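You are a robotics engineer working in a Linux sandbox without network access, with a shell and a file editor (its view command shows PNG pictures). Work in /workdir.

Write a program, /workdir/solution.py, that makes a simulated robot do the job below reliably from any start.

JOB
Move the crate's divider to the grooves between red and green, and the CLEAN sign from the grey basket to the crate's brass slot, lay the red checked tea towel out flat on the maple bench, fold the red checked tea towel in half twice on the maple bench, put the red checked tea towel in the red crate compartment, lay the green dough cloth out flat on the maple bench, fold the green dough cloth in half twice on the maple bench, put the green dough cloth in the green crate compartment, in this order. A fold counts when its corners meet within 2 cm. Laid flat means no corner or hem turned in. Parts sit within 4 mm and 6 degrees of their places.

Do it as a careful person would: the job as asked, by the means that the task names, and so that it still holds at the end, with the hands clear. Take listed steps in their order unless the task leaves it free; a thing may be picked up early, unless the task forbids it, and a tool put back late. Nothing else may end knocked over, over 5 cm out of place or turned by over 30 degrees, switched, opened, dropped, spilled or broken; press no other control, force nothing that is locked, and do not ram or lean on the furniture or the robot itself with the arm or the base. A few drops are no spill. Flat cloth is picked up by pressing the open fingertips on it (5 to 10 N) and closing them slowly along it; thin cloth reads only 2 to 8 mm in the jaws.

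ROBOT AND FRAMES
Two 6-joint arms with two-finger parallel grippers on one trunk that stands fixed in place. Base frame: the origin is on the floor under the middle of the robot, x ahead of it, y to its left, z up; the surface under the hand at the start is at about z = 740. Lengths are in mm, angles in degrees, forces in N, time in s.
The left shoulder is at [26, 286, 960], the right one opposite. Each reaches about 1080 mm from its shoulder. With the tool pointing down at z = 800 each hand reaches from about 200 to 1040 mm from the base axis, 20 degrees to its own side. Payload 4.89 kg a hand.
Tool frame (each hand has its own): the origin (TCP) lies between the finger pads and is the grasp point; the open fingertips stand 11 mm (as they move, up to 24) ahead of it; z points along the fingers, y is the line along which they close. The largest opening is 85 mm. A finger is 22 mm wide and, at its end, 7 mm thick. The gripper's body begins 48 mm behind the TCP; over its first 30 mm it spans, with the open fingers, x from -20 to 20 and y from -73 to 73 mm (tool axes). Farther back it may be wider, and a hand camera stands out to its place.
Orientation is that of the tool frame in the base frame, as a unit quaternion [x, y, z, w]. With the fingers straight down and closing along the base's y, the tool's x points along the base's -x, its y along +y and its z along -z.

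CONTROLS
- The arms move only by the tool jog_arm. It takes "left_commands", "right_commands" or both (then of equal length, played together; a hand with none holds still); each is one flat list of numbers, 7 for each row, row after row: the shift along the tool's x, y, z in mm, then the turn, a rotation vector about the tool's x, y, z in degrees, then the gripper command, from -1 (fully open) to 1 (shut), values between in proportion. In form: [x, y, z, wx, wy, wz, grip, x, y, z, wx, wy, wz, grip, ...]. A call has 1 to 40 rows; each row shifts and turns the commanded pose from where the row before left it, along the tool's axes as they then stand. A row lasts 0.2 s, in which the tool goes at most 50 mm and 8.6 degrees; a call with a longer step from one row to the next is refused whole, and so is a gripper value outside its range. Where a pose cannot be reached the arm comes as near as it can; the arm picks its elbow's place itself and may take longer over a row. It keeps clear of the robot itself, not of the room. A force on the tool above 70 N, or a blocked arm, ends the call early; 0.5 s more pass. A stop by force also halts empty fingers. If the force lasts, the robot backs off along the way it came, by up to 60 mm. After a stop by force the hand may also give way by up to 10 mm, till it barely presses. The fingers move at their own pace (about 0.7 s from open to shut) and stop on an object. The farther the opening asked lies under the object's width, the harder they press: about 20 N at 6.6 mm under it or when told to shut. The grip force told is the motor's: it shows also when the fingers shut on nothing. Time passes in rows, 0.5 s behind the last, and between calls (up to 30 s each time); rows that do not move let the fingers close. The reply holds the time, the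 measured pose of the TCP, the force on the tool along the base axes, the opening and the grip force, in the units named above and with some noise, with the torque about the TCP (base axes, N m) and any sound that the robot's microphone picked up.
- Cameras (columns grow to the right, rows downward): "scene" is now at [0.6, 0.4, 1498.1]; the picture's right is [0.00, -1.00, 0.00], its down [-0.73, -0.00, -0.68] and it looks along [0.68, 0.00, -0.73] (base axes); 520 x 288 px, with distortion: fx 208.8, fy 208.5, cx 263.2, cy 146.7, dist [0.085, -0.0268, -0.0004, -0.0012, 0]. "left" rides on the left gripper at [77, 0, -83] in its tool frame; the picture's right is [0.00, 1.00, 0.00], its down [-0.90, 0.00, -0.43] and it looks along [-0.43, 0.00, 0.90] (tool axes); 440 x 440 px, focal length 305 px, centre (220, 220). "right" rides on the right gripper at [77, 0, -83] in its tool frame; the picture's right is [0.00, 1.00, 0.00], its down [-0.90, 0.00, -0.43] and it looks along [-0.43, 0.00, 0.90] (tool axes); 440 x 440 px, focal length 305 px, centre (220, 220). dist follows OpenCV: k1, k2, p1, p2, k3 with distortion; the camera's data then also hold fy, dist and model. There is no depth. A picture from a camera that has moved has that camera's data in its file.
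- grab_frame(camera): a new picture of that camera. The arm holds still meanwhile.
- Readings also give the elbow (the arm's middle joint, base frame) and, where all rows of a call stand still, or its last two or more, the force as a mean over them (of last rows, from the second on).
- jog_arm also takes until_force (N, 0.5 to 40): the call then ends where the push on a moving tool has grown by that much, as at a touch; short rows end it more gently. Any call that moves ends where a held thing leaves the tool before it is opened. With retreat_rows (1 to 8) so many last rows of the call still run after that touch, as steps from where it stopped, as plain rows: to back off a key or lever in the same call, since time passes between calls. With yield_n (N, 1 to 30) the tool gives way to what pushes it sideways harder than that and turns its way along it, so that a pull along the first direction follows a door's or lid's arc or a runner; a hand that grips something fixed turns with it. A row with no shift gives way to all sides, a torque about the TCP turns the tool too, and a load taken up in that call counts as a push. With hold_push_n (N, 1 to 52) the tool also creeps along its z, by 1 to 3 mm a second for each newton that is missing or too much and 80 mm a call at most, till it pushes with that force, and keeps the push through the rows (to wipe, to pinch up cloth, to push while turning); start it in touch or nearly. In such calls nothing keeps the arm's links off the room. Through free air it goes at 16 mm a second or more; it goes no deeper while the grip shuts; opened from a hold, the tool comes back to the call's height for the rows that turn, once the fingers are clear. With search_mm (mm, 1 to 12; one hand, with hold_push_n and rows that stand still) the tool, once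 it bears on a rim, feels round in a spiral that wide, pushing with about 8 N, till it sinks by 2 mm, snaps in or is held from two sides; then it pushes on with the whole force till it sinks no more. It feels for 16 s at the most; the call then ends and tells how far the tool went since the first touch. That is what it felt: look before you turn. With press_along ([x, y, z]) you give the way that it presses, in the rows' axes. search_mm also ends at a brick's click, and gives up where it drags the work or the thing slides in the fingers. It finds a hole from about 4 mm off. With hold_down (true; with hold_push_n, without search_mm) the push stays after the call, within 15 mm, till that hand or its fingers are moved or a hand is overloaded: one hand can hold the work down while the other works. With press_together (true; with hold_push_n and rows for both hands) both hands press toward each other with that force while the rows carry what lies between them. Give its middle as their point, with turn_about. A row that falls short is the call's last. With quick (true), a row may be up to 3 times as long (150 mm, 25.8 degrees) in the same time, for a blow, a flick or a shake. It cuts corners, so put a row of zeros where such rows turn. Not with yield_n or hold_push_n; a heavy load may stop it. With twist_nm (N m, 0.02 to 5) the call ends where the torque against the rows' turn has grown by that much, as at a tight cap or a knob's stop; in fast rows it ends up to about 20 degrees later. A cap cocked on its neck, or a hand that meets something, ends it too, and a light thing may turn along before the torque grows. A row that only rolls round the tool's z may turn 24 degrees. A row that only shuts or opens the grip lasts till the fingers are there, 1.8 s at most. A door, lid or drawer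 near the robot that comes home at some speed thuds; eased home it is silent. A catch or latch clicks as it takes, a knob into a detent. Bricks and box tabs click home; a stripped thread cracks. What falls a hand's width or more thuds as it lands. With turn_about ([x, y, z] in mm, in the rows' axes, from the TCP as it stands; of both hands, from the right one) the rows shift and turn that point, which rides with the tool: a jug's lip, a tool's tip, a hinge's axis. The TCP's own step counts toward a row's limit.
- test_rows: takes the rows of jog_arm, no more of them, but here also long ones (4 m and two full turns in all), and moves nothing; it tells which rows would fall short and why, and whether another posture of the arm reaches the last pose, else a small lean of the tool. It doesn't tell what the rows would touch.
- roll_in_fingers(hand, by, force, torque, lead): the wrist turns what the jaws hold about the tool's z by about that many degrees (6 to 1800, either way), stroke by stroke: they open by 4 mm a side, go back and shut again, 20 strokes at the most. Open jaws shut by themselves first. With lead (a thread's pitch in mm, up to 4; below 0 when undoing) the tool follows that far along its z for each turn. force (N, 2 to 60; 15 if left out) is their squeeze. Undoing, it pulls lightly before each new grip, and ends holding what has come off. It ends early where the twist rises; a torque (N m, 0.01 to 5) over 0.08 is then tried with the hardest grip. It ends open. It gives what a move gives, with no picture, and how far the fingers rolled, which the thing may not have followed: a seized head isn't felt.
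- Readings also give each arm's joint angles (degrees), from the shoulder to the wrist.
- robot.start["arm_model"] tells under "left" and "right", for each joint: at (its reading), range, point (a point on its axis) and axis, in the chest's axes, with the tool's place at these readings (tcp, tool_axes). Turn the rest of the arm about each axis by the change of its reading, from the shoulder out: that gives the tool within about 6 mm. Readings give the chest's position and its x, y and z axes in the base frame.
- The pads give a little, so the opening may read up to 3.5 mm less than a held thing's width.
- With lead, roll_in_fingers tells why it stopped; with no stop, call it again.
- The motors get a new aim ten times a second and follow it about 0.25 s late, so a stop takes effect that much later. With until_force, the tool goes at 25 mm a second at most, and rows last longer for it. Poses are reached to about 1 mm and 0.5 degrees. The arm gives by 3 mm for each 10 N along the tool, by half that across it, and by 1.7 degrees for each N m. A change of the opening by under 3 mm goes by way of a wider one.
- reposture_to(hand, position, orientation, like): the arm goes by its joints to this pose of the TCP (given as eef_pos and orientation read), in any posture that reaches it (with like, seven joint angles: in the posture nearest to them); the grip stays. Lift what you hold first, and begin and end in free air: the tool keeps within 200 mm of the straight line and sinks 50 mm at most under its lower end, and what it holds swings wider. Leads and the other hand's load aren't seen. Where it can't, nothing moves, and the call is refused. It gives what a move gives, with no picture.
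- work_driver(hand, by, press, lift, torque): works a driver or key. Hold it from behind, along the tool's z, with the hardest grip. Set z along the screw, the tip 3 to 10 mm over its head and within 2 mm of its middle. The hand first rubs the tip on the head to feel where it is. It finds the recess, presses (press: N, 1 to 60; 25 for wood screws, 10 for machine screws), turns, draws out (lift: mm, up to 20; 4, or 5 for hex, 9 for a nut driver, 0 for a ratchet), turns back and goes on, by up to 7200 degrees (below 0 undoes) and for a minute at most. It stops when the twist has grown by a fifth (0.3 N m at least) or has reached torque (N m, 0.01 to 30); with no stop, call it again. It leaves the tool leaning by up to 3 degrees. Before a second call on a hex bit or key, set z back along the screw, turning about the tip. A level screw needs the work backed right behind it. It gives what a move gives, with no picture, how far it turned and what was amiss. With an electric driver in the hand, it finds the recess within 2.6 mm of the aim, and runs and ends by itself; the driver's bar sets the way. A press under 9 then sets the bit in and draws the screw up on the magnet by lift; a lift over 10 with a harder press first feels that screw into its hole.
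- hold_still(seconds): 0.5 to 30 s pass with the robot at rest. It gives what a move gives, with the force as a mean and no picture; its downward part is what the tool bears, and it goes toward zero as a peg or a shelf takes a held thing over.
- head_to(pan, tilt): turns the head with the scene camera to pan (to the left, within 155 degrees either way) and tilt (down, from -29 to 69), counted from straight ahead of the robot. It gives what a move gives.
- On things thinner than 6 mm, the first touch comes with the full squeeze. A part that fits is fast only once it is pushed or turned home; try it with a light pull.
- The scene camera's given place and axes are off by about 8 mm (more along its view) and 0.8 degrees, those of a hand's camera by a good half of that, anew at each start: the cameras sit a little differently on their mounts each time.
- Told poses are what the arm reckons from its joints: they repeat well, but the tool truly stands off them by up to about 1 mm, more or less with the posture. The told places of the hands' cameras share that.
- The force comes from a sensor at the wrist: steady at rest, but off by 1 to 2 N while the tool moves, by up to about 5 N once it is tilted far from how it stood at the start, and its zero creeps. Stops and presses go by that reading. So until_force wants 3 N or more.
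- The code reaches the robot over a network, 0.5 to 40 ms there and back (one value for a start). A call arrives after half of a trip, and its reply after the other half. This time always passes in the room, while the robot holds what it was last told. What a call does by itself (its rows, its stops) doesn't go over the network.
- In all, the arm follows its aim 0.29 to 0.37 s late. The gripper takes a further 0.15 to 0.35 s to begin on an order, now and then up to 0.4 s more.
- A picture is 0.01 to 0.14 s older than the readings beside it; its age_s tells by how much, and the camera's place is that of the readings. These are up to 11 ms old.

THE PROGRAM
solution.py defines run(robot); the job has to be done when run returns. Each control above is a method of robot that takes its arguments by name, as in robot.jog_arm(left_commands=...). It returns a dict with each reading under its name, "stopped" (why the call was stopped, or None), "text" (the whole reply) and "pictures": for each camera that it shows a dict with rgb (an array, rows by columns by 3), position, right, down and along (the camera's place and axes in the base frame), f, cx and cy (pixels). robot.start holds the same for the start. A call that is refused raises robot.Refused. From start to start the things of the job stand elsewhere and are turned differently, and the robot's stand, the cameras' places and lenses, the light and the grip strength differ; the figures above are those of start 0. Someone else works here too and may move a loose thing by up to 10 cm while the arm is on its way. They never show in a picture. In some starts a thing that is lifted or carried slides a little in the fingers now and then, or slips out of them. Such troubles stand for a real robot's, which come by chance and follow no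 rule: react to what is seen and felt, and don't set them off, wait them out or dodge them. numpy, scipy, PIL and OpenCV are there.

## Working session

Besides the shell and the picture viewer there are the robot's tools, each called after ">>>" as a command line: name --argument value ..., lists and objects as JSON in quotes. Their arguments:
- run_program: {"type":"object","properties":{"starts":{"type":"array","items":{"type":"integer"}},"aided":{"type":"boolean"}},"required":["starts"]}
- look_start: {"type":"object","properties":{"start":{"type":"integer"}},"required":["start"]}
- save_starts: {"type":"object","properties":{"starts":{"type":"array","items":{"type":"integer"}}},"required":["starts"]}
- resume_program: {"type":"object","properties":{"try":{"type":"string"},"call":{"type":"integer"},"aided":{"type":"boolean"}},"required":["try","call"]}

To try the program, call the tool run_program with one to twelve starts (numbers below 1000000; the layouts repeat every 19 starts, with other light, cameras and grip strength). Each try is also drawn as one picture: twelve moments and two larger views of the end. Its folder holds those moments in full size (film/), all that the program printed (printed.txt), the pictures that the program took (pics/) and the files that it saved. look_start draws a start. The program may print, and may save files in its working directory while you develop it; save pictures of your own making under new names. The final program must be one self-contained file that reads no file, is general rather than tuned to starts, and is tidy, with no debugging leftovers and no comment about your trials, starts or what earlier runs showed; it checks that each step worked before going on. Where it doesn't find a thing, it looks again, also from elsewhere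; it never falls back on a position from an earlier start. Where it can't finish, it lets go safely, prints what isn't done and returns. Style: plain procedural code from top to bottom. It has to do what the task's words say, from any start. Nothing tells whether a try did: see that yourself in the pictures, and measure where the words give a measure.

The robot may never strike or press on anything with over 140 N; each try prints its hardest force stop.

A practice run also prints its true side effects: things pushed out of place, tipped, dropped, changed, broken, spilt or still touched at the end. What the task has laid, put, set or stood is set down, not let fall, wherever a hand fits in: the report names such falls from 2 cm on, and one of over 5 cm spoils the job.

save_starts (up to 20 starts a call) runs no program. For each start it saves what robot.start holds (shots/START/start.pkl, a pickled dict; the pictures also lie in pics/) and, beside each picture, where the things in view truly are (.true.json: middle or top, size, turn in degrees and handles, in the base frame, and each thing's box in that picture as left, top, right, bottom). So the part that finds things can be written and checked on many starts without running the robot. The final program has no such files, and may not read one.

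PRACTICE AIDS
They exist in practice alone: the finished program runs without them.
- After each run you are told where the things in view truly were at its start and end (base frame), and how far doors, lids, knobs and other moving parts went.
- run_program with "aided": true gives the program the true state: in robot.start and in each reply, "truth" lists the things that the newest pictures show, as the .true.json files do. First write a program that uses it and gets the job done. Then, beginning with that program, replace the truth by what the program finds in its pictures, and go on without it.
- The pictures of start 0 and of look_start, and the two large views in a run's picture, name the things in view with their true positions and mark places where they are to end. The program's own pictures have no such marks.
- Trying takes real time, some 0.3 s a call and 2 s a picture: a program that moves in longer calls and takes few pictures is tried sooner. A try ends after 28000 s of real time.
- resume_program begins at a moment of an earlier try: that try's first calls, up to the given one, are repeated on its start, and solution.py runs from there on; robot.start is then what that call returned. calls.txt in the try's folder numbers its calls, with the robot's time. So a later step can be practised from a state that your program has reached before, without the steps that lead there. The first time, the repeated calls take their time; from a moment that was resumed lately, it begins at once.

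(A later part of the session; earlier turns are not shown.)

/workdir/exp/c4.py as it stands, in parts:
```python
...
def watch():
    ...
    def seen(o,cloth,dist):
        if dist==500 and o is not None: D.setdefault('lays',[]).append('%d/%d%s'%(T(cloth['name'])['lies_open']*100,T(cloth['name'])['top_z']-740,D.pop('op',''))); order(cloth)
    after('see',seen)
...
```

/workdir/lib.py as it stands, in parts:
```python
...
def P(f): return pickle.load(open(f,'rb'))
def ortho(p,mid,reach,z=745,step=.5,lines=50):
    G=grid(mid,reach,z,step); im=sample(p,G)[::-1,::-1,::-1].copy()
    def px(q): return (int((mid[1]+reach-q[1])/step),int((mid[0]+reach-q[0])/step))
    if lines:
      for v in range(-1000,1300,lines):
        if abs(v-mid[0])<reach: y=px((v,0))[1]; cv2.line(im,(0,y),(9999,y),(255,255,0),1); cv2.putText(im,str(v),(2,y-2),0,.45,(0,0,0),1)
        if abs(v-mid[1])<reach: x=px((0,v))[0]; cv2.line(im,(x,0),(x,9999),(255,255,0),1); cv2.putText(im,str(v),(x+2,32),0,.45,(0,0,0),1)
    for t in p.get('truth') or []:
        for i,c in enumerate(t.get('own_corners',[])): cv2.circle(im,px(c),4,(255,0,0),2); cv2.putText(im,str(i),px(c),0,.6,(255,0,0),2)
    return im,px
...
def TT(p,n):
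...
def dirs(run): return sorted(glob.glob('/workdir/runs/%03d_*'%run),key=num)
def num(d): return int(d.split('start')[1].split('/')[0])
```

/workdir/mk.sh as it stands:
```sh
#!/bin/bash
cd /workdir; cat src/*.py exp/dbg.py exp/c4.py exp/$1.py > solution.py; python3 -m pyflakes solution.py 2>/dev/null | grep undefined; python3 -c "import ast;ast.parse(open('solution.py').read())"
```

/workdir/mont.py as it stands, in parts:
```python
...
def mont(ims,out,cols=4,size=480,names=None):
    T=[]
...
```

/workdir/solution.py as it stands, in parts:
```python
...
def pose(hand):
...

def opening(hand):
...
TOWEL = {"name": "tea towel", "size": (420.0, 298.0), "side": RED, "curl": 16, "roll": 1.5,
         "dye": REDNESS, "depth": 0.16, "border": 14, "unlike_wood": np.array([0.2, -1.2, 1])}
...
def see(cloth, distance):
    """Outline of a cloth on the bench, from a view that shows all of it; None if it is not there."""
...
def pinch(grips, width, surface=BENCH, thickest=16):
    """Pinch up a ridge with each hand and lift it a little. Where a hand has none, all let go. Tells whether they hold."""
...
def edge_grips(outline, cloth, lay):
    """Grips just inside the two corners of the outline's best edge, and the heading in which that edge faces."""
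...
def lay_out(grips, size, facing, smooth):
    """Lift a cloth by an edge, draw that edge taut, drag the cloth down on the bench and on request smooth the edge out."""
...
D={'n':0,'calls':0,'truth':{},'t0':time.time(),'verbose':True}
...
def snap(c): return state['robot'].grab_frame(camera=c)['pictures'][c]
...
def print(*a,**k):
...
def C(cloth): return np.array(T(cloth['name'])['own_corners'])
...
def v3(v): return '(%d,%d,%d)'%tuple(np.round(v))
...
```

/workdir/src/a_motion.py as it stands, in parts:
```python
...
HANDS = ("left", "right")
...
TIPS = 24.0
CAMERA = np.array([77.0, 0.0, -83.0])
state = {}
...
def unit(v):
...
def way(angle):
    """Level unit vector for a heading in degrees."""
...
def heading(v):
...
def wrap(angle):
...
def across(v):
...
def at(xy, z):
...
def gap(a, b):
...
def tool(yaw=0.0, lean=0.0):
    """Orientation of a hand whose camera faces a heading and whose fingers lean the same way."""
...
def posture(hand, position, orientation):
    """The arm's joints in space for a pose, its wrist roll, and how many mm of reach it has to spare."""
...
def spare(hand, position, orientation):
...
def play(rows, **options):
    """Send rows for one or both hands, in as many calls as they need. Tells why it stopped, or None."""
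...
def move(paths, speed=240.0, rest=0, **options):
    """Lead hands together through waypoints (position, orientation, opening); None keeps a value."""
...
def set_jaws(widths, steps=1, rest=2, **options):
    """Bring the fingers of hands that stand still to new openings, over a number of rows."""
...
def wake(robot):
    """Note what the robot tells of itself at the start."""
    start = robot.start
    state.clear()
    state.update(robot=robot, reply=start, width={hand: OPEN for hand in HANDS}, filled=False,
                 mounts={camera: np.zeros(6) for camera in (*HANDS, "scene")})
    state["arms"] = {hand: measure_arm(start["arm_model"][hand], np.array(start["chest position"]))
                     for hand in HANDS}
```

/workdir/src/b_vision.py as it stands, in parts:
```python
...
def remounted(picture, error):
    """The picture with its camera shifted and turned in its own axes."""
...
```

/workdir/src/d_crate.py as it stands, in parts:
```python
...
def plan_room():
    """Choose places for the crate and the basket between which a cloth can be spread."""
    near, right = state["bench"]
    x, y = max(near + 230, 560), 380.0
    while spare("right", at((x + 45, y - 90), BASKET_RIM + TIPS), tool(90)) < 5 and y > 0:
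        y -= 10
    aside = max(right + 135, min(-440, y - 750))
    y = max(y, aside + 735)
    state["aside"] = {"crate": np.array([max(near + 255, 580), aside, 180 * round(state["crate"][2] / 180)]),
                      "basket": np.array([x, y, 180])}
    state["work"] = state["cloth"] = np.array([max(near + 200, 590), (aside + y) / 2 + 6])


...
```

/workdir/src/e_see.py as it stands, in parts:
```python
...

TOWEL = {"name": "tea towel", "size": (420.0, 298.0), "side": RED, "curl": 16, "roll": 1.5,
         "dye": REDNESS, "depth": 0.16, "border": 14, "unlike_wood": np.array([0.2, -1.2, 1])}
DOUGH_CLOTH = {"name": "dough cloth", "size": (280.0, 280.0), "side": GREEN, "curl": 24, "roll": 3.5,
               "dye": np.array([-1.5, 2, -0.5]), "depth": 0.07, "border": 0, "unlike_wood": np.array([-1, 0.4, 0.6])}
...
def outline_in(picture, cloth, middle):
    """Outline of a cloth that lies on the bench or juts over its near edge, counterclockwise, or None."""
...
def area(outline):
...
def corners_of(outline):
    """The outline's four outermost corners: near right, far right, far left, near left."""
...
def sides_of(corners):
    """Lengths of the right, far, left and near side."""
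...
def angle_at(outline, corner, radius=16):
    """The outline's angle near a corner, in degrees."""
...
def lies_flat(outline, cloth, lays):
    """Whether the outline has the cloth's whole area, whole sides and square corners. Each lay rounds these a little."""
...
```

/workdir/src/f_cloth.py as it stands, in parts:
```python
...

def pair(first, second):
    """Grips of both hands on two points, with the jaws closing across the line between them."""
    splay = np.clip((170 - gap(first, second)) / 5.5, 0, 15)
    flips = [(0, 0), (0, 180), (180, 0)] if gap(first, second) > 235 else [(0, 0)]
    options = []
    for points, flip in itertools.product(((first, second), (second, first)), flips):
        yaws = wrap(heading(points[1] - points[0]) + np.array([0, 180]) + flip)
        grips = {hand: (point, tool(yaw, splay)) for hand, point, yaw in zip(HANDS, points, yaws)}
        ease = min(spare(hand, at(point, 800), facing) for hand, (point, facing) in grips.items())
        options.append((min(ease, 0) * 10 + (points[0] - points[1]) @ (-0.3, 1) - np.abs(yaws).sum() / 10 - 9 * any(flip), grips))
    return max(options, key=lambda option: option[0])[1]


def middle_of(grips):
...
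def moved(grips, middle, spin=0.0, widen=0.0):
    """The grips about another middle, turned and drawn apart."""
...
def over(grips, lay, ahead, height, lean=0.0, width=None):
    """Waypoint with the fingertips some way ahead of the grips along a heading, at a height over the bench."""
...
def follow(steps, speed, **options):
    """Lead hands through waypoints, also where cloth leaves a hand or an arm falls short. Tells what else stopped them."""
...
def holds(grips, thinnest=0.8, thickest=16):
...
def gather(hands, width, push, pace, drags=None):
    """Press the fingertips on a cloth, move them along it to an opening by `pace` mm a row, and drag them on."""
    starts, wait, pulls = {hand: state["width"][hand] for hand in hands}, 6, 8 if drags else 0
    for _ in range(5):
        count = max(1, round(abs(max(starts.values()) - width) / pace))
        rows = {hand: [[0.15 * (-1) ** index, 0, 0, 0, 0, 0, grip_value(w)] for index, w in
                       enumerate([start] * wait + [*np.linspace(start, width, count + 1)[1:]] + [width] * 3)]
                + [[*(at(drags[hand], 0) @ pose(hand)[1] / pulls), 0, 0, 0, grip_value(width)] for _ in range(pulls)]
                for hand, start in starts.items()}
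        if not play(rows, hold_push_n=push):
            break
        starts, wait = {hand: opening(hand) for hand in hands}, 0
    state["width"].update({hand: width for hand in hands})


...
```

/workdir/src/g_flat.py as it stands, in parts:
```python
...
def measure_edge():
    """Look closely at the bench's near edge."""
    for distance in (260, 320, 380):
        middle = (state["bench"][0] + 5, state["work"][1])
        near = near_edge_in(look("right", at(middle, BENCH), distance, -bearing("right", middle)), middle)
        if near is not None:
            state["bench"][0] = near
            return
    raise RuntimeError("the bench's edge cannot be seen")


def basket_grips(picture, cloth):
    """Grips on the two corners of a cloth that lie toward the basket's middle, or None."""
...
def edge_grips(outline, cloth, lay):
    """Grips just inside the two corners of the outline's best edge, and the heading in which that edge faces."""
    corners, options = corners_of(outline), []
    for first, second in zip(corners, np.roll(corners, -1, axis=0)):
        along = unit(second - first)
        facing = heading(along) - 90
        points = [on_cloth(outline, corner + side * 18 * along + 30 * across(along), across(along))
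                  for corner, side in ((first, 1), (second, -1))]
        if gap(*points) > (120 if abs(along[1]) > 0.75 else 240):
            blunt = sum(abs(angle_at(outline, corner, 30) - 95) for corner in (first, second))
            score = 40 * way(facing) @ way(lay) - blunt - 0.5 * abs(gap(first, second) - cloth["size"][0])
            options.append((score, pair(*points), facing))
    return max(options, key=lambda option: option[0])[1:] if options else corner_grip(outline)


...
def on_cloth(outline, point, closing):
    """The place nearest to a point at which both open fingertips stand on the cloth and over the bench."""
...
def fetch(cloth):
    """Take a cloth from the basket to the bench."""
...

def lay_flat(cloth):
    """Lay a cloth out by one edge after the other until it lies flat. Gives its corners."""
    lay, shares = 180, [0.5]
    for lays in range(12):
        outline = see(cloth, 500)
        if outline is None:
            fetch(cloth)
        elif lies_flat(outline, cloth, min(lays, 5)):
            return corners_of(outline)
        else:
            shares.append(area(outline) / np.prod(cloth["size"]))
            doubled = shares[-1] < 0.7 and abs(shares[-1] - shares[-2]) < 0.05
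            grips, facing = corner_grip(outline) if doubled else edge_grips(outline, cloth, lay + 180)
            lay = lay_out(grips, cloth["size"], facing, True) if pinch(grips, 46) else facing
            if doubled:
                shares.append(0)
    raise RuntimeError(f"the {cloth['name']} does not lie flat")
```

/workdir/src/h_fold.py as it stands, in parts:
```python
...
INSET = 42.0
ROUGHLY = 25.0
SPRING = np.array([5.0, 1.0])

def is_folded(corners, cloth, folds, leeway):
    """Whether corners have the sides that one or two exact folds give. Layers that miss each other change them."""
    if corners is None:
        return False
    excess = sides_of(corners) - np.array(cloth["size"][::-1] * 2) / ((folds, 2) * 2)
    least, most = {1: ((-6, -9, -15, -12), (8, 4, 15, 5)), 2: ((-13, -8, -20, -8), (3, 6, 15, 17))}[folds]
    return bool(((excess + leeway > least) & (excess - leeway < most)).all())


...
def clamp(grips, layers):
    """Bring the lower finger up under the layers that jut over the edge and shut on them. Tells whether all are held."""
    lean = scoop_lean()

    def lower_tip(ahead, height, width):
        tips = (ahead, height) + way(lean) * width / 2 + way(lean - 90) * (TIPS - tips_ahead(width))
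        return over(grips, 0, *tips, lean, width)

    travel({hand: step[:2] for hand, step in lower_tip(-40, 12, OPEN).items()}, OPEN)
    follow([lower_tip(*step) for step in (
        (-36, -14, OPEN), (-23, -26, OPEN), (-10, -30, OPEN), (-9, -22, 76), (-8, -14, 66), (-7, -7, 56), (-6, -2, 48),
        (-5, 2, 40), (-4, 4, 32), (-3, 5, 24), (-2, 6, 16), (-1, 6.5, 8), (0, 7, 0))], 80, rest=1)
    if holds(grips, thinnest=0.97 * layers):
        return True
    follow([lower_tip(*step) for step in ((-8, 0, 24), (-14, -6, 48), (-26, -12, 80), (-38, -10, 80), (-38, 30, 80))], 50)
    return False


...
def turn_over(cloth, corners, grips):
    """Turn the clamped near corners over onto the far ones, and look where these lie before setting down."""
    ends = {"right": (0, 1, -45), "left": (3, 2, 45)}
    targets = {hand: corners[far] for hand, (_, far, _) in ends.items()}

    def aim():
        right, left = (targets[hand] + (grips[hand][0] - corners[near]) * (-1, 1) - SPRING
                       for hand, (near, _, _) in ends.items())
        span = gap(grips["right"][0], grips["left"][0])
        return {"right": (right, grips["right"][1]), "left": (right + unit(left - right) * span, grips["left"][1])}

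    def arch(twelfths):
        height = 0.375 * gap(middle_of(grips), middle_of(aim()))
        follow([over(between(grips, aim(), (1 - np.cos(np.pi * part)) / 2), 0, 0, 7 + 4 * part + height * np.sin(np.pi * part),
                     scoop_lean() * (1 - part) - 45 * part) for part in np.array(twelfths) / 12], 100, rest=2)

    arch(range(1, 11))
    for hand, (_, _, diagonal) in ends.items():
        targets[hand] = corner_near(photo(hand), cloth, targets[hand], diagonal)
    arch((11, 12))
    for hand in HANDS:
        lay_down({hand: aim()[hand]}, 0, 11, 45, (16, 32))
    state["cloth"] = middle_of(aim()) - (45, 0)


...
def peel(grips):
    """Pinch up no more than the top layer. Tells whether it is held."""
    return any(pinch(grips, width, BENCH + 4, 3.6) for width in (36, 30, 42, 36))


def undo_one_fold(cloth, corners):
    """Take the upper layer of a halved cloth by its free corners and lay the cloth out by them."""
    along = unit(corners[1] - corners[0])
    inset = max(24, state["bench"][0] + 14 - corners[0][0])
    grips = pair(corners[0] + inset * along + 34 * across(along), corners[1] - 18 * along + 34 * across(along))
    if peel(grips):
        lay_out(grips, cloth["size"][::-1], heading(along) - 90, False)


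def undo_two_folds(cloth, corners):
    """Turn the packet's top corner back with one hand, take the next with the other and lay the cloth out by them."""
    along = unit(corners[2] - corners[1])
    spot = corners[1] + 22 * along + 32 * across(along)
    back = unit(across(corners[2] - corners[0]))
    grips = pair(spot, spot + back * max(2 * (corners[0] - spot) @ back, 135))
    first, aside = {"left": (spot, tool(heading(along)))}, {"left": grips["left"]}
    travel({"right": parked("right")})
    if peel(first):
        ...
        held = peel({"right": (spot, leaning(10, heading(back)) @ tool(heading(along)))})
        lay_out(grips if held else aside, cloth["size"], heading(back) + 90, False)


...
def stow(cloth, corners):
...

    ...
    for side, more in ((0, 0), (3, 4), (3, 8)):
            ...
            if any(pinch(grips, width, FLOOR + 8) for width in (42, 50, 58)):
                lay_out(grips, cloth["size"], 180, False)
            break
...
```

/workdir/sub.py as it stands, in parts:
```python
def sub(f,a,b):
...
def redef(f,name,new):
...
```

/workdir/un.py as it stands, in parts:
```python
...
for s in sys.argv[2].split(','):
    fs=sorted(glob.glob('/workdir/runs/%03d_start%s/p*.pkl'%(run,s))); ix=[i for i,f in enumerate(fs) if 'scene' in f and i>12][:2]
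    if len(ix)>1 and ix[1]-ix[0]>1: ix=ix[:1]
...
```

View /workdir/v/m.png

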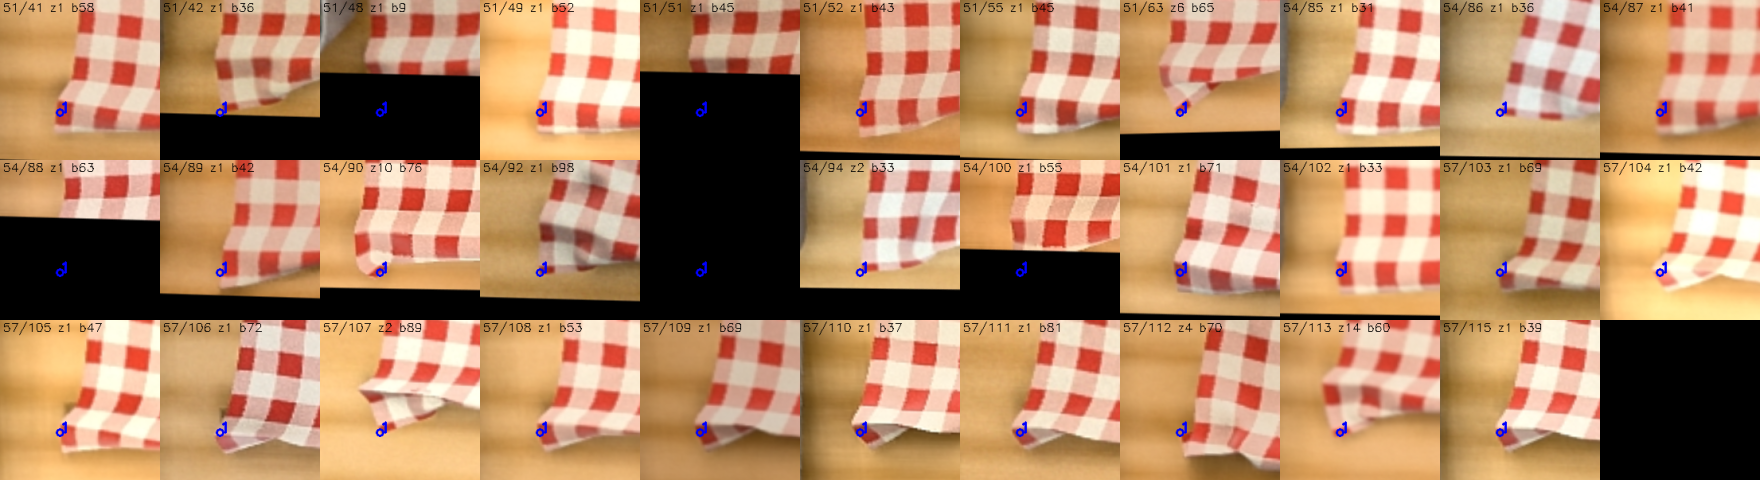

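```bash
cd /workdir && cat mkr.py; cat > /tmp/r1.py <<'E'
    cl=TOWEL
    def tr(tag):
        snap('right'); snap('left') if tag in('hang','s2','s3','s4') else 0
        o=[]
        for h,i in(('right',3),('left',0)):
            p,R=pose(h); c=C(cl)[i]-p-R[:,2]*24; o+=[v3(c),'z%d'%(C(cl)[i][2]-740),opening(h)]
        print('==',tag,D['calls'],*o)
    f=follow; ga=gather
    def g(steps,speed,**k):
        if speed==150:
            for i,s in enumerate(steps): f([s],speed,**k); tr('s%d'%i)
        else: f(steps,speed,**k); tr('hang')
    def g2(*a): tr('pre'); ga(*a); tr('gath')
    globals()['follow']=g; globals()['gather']=g2
    o=see(cl,500); grips,facing=edge_grips(o,cl,0); pinch(grips,46); tr('up'); lay_out(grips,cl['size'],facing,True); see(cl,500); print('==',C(cl).tolist())
E
python3 mkr.py 57 107 86 < /tmp/r1.py; tail -25 solution.py | cut -c1-150 | head -12
```

```text
# python3 mkr.py RUN START PIC < body
exec(open('/workdir/lib.py').read())
import base64,subprocess
p=P(glob.glob('/workdir/runs/%03d_start%s/p%03d_*.pkl'%(int(sys.argv[1]),sys.argv[2],int(sys.argv[3])))[0])
def lit(x): return 'np.array(%r)'%x.tolist() if isinstance(x,np.ndarray) else '{'+','.join('%r:%s'%(k,lit(v)) for k,v in x.items())+'}' if isinstance(x,dict) else repr(float(x) if isinstance(x,np.floating) else x)
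body=''.join('    '+l for l in sys.stdin)
open('/workdir/exp/r.py','w').write("@guarded\ndef run(robot):\n    robot=dwake(robot); D['verbose']=False; state.update(%s)\n%s"%(lit(p['state']),body))
subprocess.call(['/workdir/mk.sh','r'])
    follow([over(k,0,0,480),over(k,0,0,150)],240); set_jaws({'right':60},rest=0)
def capped(n):
    f=edge_grips
    def g(*a):
        if len(D.get('lays',[]))>n: print('== TOO MANY',*D['lays']); raise RuntimeError('cap')
        return f(*a)
    globals()['edge_grips']=g
@guarded
def run(robot):
    robot=dwake(robot); D['verbose']=False; state.update({'width':{'left':85.0,'right':85.0},'filled':False,'mounts':{'left':np.array([2.6761902796816
        cl=TOWEL
        def tr(tag):
Traceback (most recent call last):
  File "<string>", line 1, in <module>
    import ast;ast.parse(open('solution.py').read())
               ~~~~~~~~~^^^^^^^^^^^^^^^^^^^^^^^^^^^^
    return compile(source, filename, mode, flags,
                   _feature_version=feature_version, optimize=optimize)
  File "<unknown>", line 1720
    cl=TOWEL
IndentationError: unexpected indent
```

```bash
cd /workdir && sed -i 's/^    //' /tmp/r1.py && python3 mkr.py 57 107 86 < /tmp/r1.py
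```

```text
(no output)
```

>>> resume_program --try "057_start107" --call 86 --aided true

```text
start 107: the program ran to its end; ended at 206 s after 29 calls; force stops 0; side effects: none; picture: runs/058_start107/film.png
truly, at the start (base frame, mm): linen crate middle [649.0, -293.0, 765.0], turned 174.0 degrees; crate divider middle [631.0, -459.0, 779.0], turned 174.0 degrees; clean sign middle [339.0, 385.0, 781.0], turned -89.0 degrees; red checked tea towel middle [620.0, 389.0, 759.0], its own corners [[717.0, 498.0, 746.0], [522.0, 498.0, 768.0], [551.0, 280.0, 747.0], [709.0, 283.0, 749.0]], 32% lying open; maple bench top [710.0, 90.0, 740.0], turned 90.0 degrees; red crate compartment top [639.0, -391.0, 746.0], turned 174.0 degrees; green dough cloth middle [448.0, 388.0, 758.0], its own corners [[524.0, 471.0, 767.0], [353.0, 481.0, 753.0], [357.0, 287.0, 745.0], [543.0, 293.0, 745.0]], 46% lying open; green crate compartment top [659.0, -194.0, 746.0], turned 174.0 degrees; grey wash basket middle [532.0, 388.0, 767.0], turned -89.0 degrees
truly, at the end (base frame, mm): linen crate middle [580.0, -435.0, 765.0], turned 91.0 degrees; crate divider middle [586.0, -434.0, 779.0], turned 91.0 degrees; clean sign middle [775.0, -430.0, 781.0], turned 91.0 degrees; red checked tea towel middle [605.0, -31.0, 741.0], its own corners [[755.0, 186.0, 741.0], [461.0, 182.0, 741.0], [465.0, -233.0, 741.0], [755.0, -234.0, 746.0]], 100% lying open; maple bench top [710.0, 90.0, 740.0], turned 90.0 degrees; red crate compartment top [481.0, -438.0, 746.0], turned 91.0 degrees; green dough cloth middle [472.0, 380.0, 758.0], its own corners [[570.0, 463.0, 745.0], [376.0, 476.0, 753.0], [377.0, 281.0, 745.0], [574.0, 285.0, 745.0]], 50%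 lying open; green crate compartment top [679.0, -433.0, 746.0], turned 91.0 degrees; grey wash basket middle [554.0, 379.0, 767.0], turned -90.0 degrees
```

```bash
cd /workdir; ls -d runs/058*; cat runs/058*/log.txt | cut -c1-200
```

```text
runs/058_start107
== pre 4 (24,-21,-4) z3 46.5 (28,15,-6) z1 45.8
== gath 6 (11,-17,-1) z1 2.4 (14,17,-2) z0 2.4
== up 8 (9,-15,-10) z47 2.4 (12,18,-11) z46 2.4
== hang 11 (12,-13,-12) z305 2.4 (10,19,-11) z307 2.4
== s0 13 (11,-13,-12) z286 2.4 (9,20,-10) z288 2.4
== s1 15 (11,-13,-12) z242 2.4 (9,19,-10) z244 2.4
== s2 18 (9,-12,-14) z30 2.4 (9,19,-11) z33 2.4
== s3 21 (9,-13,-15) z9 2.4 (9,19,-11) z13 2.4
== s4 24 (15,-13,-6) z1 2.4 (13,19,-5) z1 2.4
== pre 25 (15,-13,-6) z1 2.4 (13,19,-5) z1 2.4
== gath 27 (29,-12,9) z1 61.9 (22,16,9) z1 61.6
== [[755.0, 186.0, 741.0], [461.0, 182.0, 741.0], [465.0, -233.0, 741.0], [755.0, -234.0, 746.0]]
```

```bash
cd /workdir; cat > bk.py <<'E'
exec(open('/workdir/lib.py').read())
ims=[]; run=int(sys.argv[1]); name=sys.argv[3]; cl=TOWEL if name=='tea' else DOUGH_CLOTH
for s in sys.argv[2].split(','):
    ps=[P(f) for f in sorted(glob.glob('/workdir/runs/%03d_start%s/p*.pkl'%(run,s)))]
    i=[k for k,p in enumerate(ps) if 'see' in p['who'] and (name=='tea')==(not p['state']['filled'])][0]
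    p=[q for q in ps[:i] if q['cam']=='left'][-1]; state.update(p['state']); state['basket']=ps[i]['state']['basket']; p=remounted(p,state['mounts']['left'])
    g=basket_grips(p,cl); im,px=ortho(p,state['basket'][:2]+((70,0) if name=='tea' else (-70,0)),140,756,.6,0)
    for pt,R in g.values():
        for k in (1,-1): cv2.line(im,px(pt+k*24*R[:2,1]+11*R[:2,0]),px(pt+k*24*R[:2,1]-11*R[:2,0]),(0,0,0),5)
    cv2.putText(im,s,(3,24),0,.8,(0,0,0),2); ims.append(im)
    q=ps[i]; ims.append(ortho(remounted(q,state['mounts']['right']),state['work'],235,744,1,0)[0])
mont(ims,'/workdir/v/m.png',4,440)
E
python3 bk.py 57 104,109,111,115 tea
```

```text
(no output)
```

View /workdir/v/m.png

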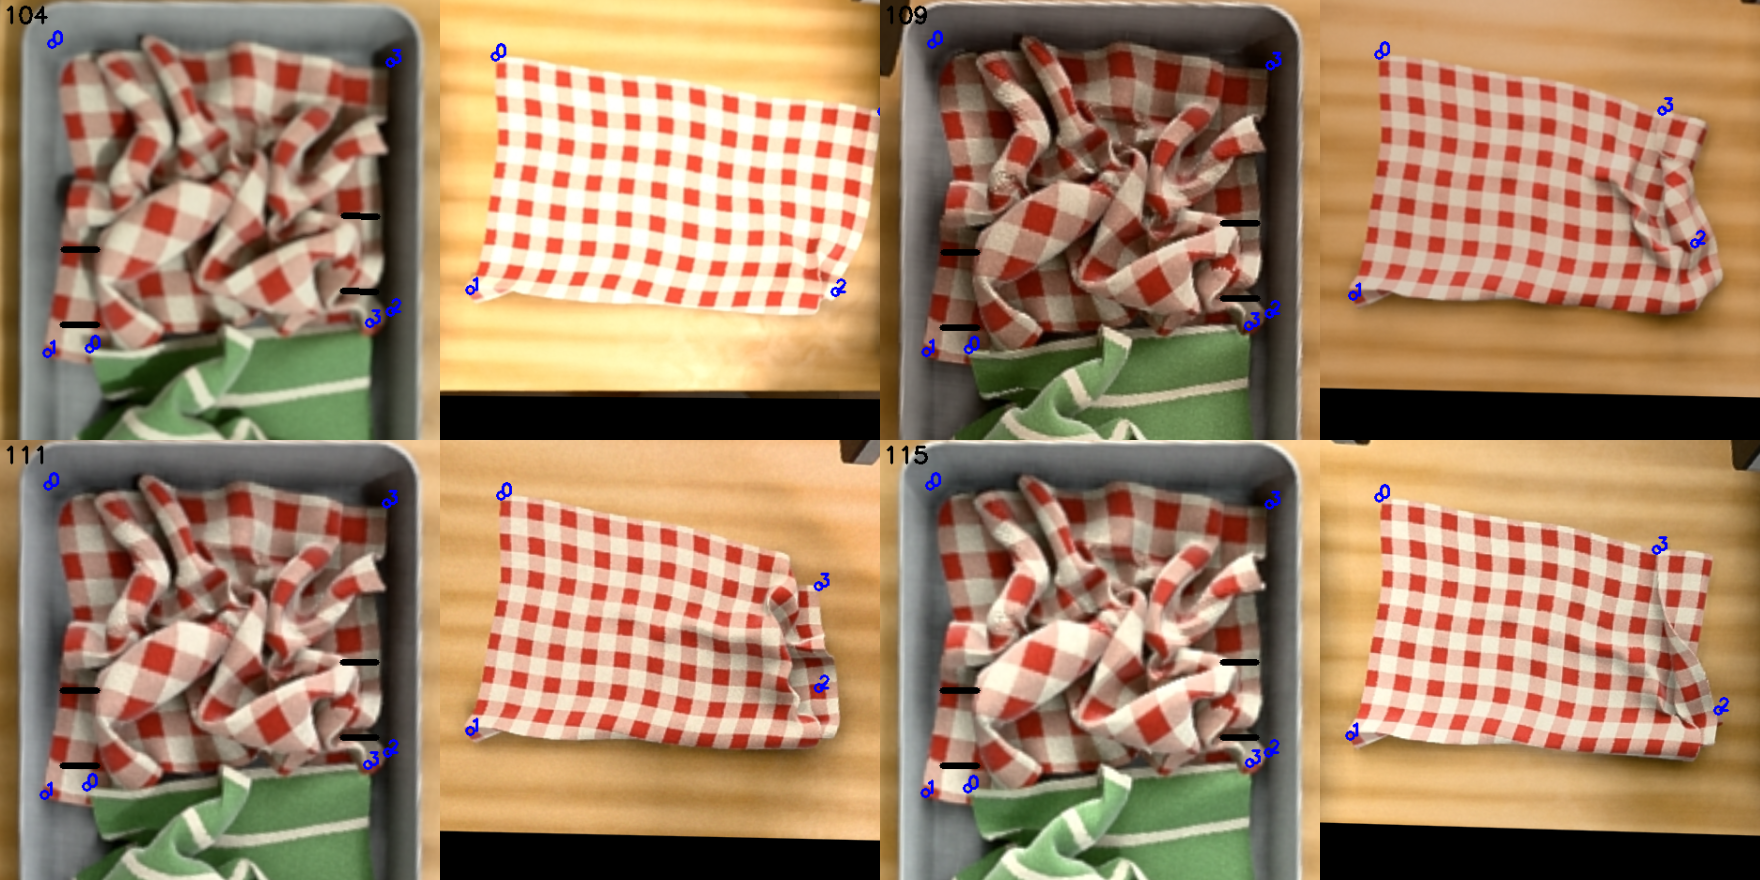

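```bash
cd /workdir && cat > /tmp/c.py <<'E'
exec(open('/workdir/lib.py').read())
def clear(step):
    pts={}
    for h,(p,R,_) in step.items():
        j=posture(h,p,R)['joints']+[p+R@CAMERA]; pts[h]=np.concatenate([np.linspace(a,b,8) for a,b in zip(j,j[1:])])
    return np.linalg.norm(pts['left'][:,None]-pts['right'],axis=2).min()
for s in (103,104,110,115,113):
    p=[q for q in map(P,sorted(glob.glob('/workdir/runs/057_start%d/p*right.pkl'%s))) if 'see' in q['who']][0]; state.update(p['state']); w=state['work']
    print(s,state['bench'],w,state['basket'])
    for tag,y,half in(('mid',0,135),('left',160,125),('L3',120,190),('R3',-120,190)):
        o=[]
        for ln in (1,-1):
          for flip in((0,0),(0,180),(180,0)):
            pts=(w+(-ln*half,y),w+(ln*half,y)); yaws=wrap(heading(pts[1]-pts[0])+np.array([0,180])+flip)
            g={h:(q,tool(a)) for h,q,a in zip(HANDS,pts,yaws)}
            o.append('%d/%d'%(min(spare(h,at(q,800),R) for h,(q,R) in g.items()),clear(over(g,0,0,0))))
          o.append('|')
        print('  ',tag,*o)
E
python3 /tmp/c.py; grep -h "near the other\|blocked\|reach" runs/05[67]_*/log.txt | sed -E 's/ F\[[^]]*\]//g' | cut -c1-190 | head -8
```

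```text
103 [ 336.7 -582.8] [590. -24.] [564.9 380.1 179.1]
   mid 44/180 141/180 44/180 | 60/183 60/183 115/183 |
   left 55/172 55/172 36/172 | 3/153 3/153 202/153 |
   L3 29/294 29/294 29/270 | 12/268 12/261 125/268 |
   R3 -5/256 144/256 -5/256 | 0/297 0/272 0/297 |
104 [ 434.8 -494. ] [620.3  14.5] [649.1 377.2 179.7]
   mid 52/181 95/181 52/181 | 43/179 43/179 110/179 |
   left 7/174 7/173 7/173 | -14/152 -14/152 179/152 |
   L3 -18/277 -18/277 -18/250 | -3/248 -3/248 112/248 |
   R3 6/255 101/255 6/255 | -1/293 -1/269 -1/293 |
110 [ 486.7 -598.4] [658.2 -89.9] [689.2 271.3 179.1]
   mid 13/175 111/175 13/175 | 21/185 21/185 21/185 |
   left 41/165 41/165 41/165 | 21/156 21/156 111/156 |
   L3 7/276 7/276 7/265 | 27/261 27/261 35/261 |
   R3 -32/215 99/215 -32/215 | -94/244 -94/203 -94/244 |
115 [ 385.9 -489. ] [590.   19.5] [605.2 380.  180. ]
   mid 58/183 118/183 58/183 | 45/180 45/180 139/180 |
   left 26/175 26/173 10/173 | -14/152 -14/152 192/152 |
   L3 2/297 2/297 2/272 | -3/257 -3/257 142/257 |
   R3 10/266 127/266 10/261 | 26/294 26/270 26/294 |
113 [ 435.6 -644. ] [642.1 -79. ] [673.6 288.7 179.9]
   mid 18/175 121/175 18/175 | 41/185 41/185 41/185 |
   left 48/166 48/166 48/166 | 18/156 18/156 131/156 |
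   L3 15/283 15/283 15/266 | 25/264 25/263 54/264 |
   R3 -28/223 112/223 -28/223 | -75/253 -75/218 -75/253 |
  #82 jog 18r 9s t=221 l [494.7, -77.7, 1010.7] o2.4 g19.8 r [694.0, 18.2, 1011.3] o2.4 g19.4 stopped in row 9 (left hand): the arm was blocked (arm near the other  ['stops so far']
  #83 jog 26r 6s t=222 l [534.4, -88.3, 1015.3] o2.4 g19.5 r [711.1, 28.3, 1017.2] o2.4 g19.8  ['left hand out of reach, approached as far as the a', 'stops so far']
  #84 jog 12r 4s t=223 l [537.2, -97.1, 992.0] o2.4 g19.9 r [704.3, 30.4, 1007.5] o2.4 g19.9  ['right hand out of reach, approached as far as the ', 'stops so far']
  #85 jog 11r 4s t=224 l [537.3, -103.6, 971.9] o2.4 g19.7 r [697.2, 32.5, 998.3] o2.4 g19.7  ['right hand out of reach, approached as far as the ', 'stops so far']
  #86 jog 10r 4s t=225 l [537.0, -109.6, 950.9] o2.4 g20.1 r [693.0, 33.6, 992.5] o2.4 g19.8  ['right hand out of reach, approached as far as the ', 'stops so far']
  #88 jog 15r 2s t=228 l [536.9, -98.4, 953.2] o85.2 g0.0 r [691.5, 27.2, 1002.2] o85.2 g0.1  ['left hand out of reach, approached as far as the a', 'stops so far']
  #90 jog 15r 1s t=229 l [536.9, -98.4, 953.1] o85.2 g0.0 r [691.4, 27.2, 1002.1] o85.2 g0.1 stopped in row 1 (left hand): the arm was blocked (arm near the other  ['left hand out of reach, 
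  #92 jog 15r 1s t=230 l [536.9, -98.5, 953.1] o85.2 g0.1 r [691.4, 27.2, 1002.1] o85.2 g0.0 stopped in row 1 (left hand): the arm was blocked (arm near the other  ['left hand out of reach, 
```

```bash
cd /workdir && cat > /tmp/ed.py <<'E'
from sub import *
sub('f_cloth.py','''def pair(first, second):
    """Grips of both hands on two points, with the jaws closing across the line between them."""''','''def pair(first, second, leftward=(-0.3, 1)):
    """Grips of both hands on two points, with the jaws closing across the line between them."""''')
sub('f_cloth.py','@ (-0.3, 1) -','@ leftward -')
sub('f_cloth.py','if not play(rows, hold_push_n=push):','if play(rows, hold_push_n=push) in (None, "out of reach"):')
sub('g_flat.py','''            state["bench"][0] = near
''','''            state["bench"][0], state["work"][0] = near, max(near + 190, 590)
''')
sub('d_crate.py','np.array([max(near + 200, 590), (aside + y) / 2 + 6])','np.array([x, (aside + y) / 2 + 6])')
redef('g_flat.py','edge_grips','''
def edge_grips(outline, cloth, wanted):
    """Grips just inside the corners of the outline's truest edge, the heading in which it faces, and the size along it."""
    corners, options = corners_of(outline), []
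    for first, second in zip(corners, np.roll(corners, -1, axis=0)):
        along, length = unit(second - first), gap(first, second)
        facing = heading(along) - 90
        points = [on_cloth(outline, corner + side * 18 * along + 31 * across(along), across(along))
                  for corner, side in ((first, 1), (second, -1))]
        if gap(*points) > (120 if abs(along[1]) > 0.75 else 225):
            size = cloth["size"][::-1] if abs(length - cloth["size"][1]) < 20 else cloth["size"]
            blunt = sum(abs(angle_at(outline, corner, 30) - 95) for corner in (first, second))
            score = 40 * way(facing) @ way(wanted) + 0.5 * length - blunt - 8 * np.clip(abs(length - size[0]) - 8, 0, 12)
            options.append((score, pair(*points, (-0.3 * along[0], 1)), facing, size))
    return max(options, key=lambda option: option[0])[1:] if options else corner_grip(outline, cloth)
''')
redef('g_flat.py','corner_grip','''
def corner_grip(outline, cloth):
    """Grip of one hand on the outline's outermost corner, the heading in which it points, and the size as it hangs."""
    corners, middle = corners_of(outline), outline.mean(axis=0)
    tip = corners[(np.linalg.norm(corners - middle, axis=1) + corners @ (0.05, -0.05)).argmax()]
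    inward = unit(middle - tip)
    grips = {"right": (on_cloth(outline, tip + 35 * inward, inward), tool(heading(inward) % 180 - 90))}
    return grips, heading(-inward), (0, 0.82 * np.hypot(*cloth["size"]))
''')
redef('g_flat.py','lay_out','''
def lay_out(grips, facing, size, smooth=False):
    """Lift a cloth by an edge, draw that edge taut, drag the cloth down on the bench and on request smooth the edge out."""
    length, drop = np.array(size) - 30
    line = grips["left"][0] - grips["right"][0] if len(grips) == 2 else way((facing + 90) % 180)
    spin = wrap(90 - heading(line))
    lay = state["lay"] = 180 * (abs(wrap(facing + spin)) > 90)
    middle = state["cloth"] = np.maximum(state["work"], (state["bench"][0] + drop / 2 + 48, -np.inf))
    goal = moved(grips, middle, spin)
    follow([over(grips, lay, 0, 0.45 * drop + 50),
            over(moved(grips, 0.6 * middle_of(grips) + 0.4 * middle, spin / 2), lay, 0, drop + 60),
            over(goal, lay, -100, drop + 50)], 180, rest=3)
    slack = length - np.linalg.norm(line)
    if len(grips) == 2 and slack > 20 and holds(grips):
        step = over(moved(goal, middle, 0, slack), lay, -100, drop + 50)
        move({hand: [step[hand]] for hand in grips}, speed=15, until_force=3.5)
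        span = gap(*(pose(hand)[0] + pose(hand)[1][:, 2] * TIPS for hand in HANDS))
        goal = moved(goal, middle, 0, span - np.linalg.norm(line) - 10)
    start, end, hem = -drop / 2 - 75, drop / 2 - 75 * smooth, 28 if smooth else 42
    follow([over(goal, lay, *step) for step in ((start, drop + 30), (start + 10, drop - 14), (end - 25, hem + 22, -9),
                                                (end + hem / 3.5, hem, -9))], 150, rest=2)
    follow([over(goal, lay, end, 7, -9)], 90)
    if smooth and holds(grips):
        gather(goal, 60, 5, 9, {hand: way(lay) * 80 + unit(point - middle) * 12 for hand, (point, _) in goal.items()})
    else:
        set_jaws({hand: 50 for hand in grips}, rest=0)
''')
sub('g_flat.py','lay_out(grips, cloth["size"], 180, False)','lay_out(grips, 180, cloth["size"])')
redef('g_flat.py','lay_flat','''
def lay_flat(cloth):
    """Lay a cloth out by one edge after the other, or by a corner while it stays doubled, until it lies flat. Gives its corners."""
    share = 0
    for lays in range(20):
        outline = see(cloth, 500)
        if outline is None:
            fetch(cloth)
        elif lies_flat(outline, cloth, min(lays // 2, 6)):
            return corners_of(outline)
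        else:
            before, share = share, area(outline) / np.prod(cloth["size"])
            if share < 0.7 and abs(share - before) < 0.05:
                (grips, facing, size), share = corner_grip(outline, cloth), 0
            else:
                grips, facing, size = edge_grips(outline, cloth, state["lay"] + 160)
            state["lay"] = facing
            if pinch(grips, 46):
                lay_out(grips, facing, size, smooth=len(grips) == 2 and share > 0.6)
    raise RuntimeError(f"the {cloth['name']} does not lie flat")
''')
sub('a_motion.py','filled=False,','filled=False, lay=180,')
sub('h_fold.py','lay_out(grips, cloth["size"][::-1], heading(along) - 90, False)','lay_out(grips, heading(along) - 90, cloth["size"][::-1], smooth=True)')
sub('h_fold.py','lay_out(grips if held else aside, cloth["size"], heading(back) + 90, False)','lay_out(grips if held else aside, heading(back) + 90, cloth["size"])')
sub('h_fold.py','lay_out(grips, cloth["size"], 180, False)','lay_out(grips, 180, cloth["size"])')
sub('h_fold.py','BENCH + 4, 3.6) for width in (36, 30, 42, 36))','BENCH + 4, thickest) for width, thickest in ((31, 2.6), (28, 2.6), (36, 2.6), (32, 3.6), (42, 3.6)))')
sub('h_fold.py','thinnest=0.97 * layers','thinnest=0.35 + 0.8 * layers')
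sub('h_fold.py','targets = {hand: corners[far] for hand','targets = {hand: corners[far] - (DRAWN, 0) for hand')
sub('h_fold.py','ROUGHLY = 25.0\n','DRAWN = 7.0\nROUGHLY = 25.0\n')
sub('h_fold.py','''    excess = sides_of(corners) - np.array(cloth["size"][::-1] * 2) / ((folds, 2) * 2)
    least, most = {1: ((-6, -9, -15, -12), (8, 4, 15, 5)), 2: ((-13, -8, -20, -8), (3, 6, 15, 17))}[folds]
''','''    excess = sides_of(corners) - np.array(cloth["size"][::-1] * 2) / ((folds, 2) * 2)
    least, most = {1: ((-6, -9, -15, -12), (8, 4, 15, 5)), 2: ((-13, -8, -20, -8), (cloth["creep"], 6.5, 15, 17))}[folds]
''')
sub('e_see.py','"curl": 16, "roll": 1.5,','"curl": 16, "roll": 2.0, "creep": 7,')
sub('e_see.py','"curl": 24, "roll": 3.5,','"curl": 24, "roll": 3.5, "creep": 3,')
E
PYTHONPATH=/workdir python3 /tmp/ed.py
cat > eg.py <<'E'
# eg.py RUNS: edge chosen from the first view after the fetch; flat test against truth on all flatten views
exec(open('/workdir/lib.py').read())
first={'tea':[],'dough':[]}; rows={}
for run in map(int,sys.argv[1:]):
  for d in dirs(run):
    ps=[p for p in map(P,sorted(glob.glob(d+'/p*right.pkl'))) if 'see' in p['who']]; done=set()
    for p,nx in zip(ps,ps[1:]+[None]):
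        name='dough' if p['state']['filled'] or run in(55,56) else 'tea'; cl=TOWEL if name=='tea' else DOUGH_CLOTH; t=TT(p,name)
        if t is None or (nx and TT(nx,name) and TT(nx,name)['own_corners']==t['own_corners']): continue
        state.update(p['state']); o=outline_in(remounted(p,state['mounts']['right']),cl,state['cloth'])
        if o is None: continue
        q=corners_of(o)
        if name not in done: done.add(name); first[name].append('%d:%d(%d)'%(num(d),wrap(edge_grips(o,cl,340)[1]),sides_of(q)[1]))
        if t['lies_open']>.96 and lies_flat(o,cl,9):
            c=np.array(t['own_corners']); s=np.linalg.norm(np.roll(c,-1,0)-c,axis=1); s-=np.where(s>350,420,cl['size'][1]); bad=-(s+np.roll(s,1)).min()
            need=min(k for k in range(-9,10) if lies_flat(o,cl,k))
            rows.setdefault(name,[]).append((int(bad),need,int((sides_of(q)-np.array(cl['size'][::-1]*2)).min()),int(max(angle_at(o,x) for x in q))))
for k,v in first.items(): print(k,*v)
for k,v in rows.items(): print(k,*['%d:%d(%d,%d)'%x for x in sorted(v)])
E
python3 eg.py 51 54 56 57
```

```text
tea 41:-5(416) 42:-2(415) 48:-165(382) 49:-8(342) 51:0(405) 52:2(418) 55:-5(408) 63:-1(381) 85:-6(335) 86:-13(413) 87:-2(390) 88:3(416) 89:-1(417) 90:-4(412) 92:84(333) 93:-1(418) 94:-1(420) 100:0(418) 101:-13(419) 102:-1(348) 103:179(390) 104:-8(415) 105:-9(379) 106:-9(408) 107:-8(415) 108:-7(412) 109:-10(357) 110:-8(419) 111:-16(354) 112:-9(342) 113:83(323) 115:-9(360)
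dough 41:13(279) 42:1(279) 48:11(277) 49:10(277) 51:7(278) 52:10(279) 55:3(277) 85:15(279) 86:0(279) 87:-9(276) 88:8(279) 89:-7(277) 90:-9(276) 92:-8(278) 94:4(278) 100:-162(200) 101:0(277) 102:-5(277) 0:10(279) 19:-5(274) 38:-1(274) 57:5(278) 76:-2(266) 95:0(264) 114:3(278) 133:176(263) 152:171(258) 171:6(277) 190:171(259) 209:-5(274) 104:7(277) 106:3(279) 107:10(277) 108:4(276) 111:14(279) 112:6(279) 113:2(278)
tea 6:-4(-5,100) 6:-3(-4,105) 7:-3(-5,105) 7:-3(-2,105) 7:-1(-3,112) 8:-5(-5,99) 8:-5(-2,99) 8:-5(-2,99) 8:-3(-5,105) 9:-5(-6,99) 10:-5(-5,99) 10:-1(-9,112) 11:-5(-6,99) 11:-5(-5,99) 11:-5(-5,99) 11:-3(-6,105) 11:-3(-5,105) 11:-3(-5,105) 12:-3(-7,105) 13:-3(-8,105) 13:-3(-8,105) 13:-3(-7,105) 13:-1(-5,112) 14:-5(-6,99) 15:-5(-6,99) 18:-1(-14,105) 18:-1(-9,112) 19:-4(-11,99) 19:-3(-10,105) 20:-3(-6,105) 20:3(-4,128) 21:-3(-10,105) 21:-1(-11,112) 26:-3(-7,105) 30:4(-11,135) 31:1(-16,100) 31:7(-22,100) 31:7(-22,112) 34:0(-15,110) 35:4(-11,135) 35:6(-9,143) 36:3(-13,128) 37:4(-14,135) 38:5(-20,105) 39:3(-16,128) 41:5(-17,139) 42:3(-17,131) 44:5(-15,139) 45:4(-19,119) 64:5(-20,139)
dough 4:-6(-5,94) 4:-6(-5,94) 6:-6(-6,94) 6:-6(-5,93) 8:-6(-9,94) 8:-6(-6,93) 9:-6(-6,94) 9:-5(-8,99) 9:-5(-8,99) 10:-6(-9,93) 10:-6(-8,93) 10:-5(-6,99) 11:-6(-9,93) 11:-6(-8,93) 11:-6(-6,95) 11:-5(-11,99) 11:-5(-11,99) 11:-4(-7,100) 12:-6(-9,93) 12:-6(-9,95) 13:-6(-14,93) 13:-6(-11,93) 13:-6(-6,93) 14:-6(-11,93) 14:-6(-9,93) 14:-6(-9,93) 14:-5(-9,99) 15:-6(-14,94) 15:-5(-11,99) 16:-5(-12,99) 17:-5(-9,99) 17:-5(-9,99) 18:-6(-14,93) 18:-4(-11,100) 19:-7(-9,88) 19:-3(-9,105) 20:-5(-12,99) 21:-7(-13,88) 21:-5(-12,99) 23:-3(-10,105) 28:-2(-18,110) 28:-1(-18,112) 28:-1(-17,115) 28:0(-15,119) 28:1(-17,123) 29:-5(-18,94) 29:3(-17,131) 32:-3(-20,98) 32:2(-18,124) 33:-1(-18,113) 33:-1(-18,115) 33:3(-21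,131) 36:1(-24,99) 36:2(-17,127) 37:4(-26,135) 38:8(-31,128) 43:-2(-21,105) 45:1(-24,119) 48:7(-30,131) 53:1(-17,121) 54:4(-27,128) 59:6(-29,136)
```

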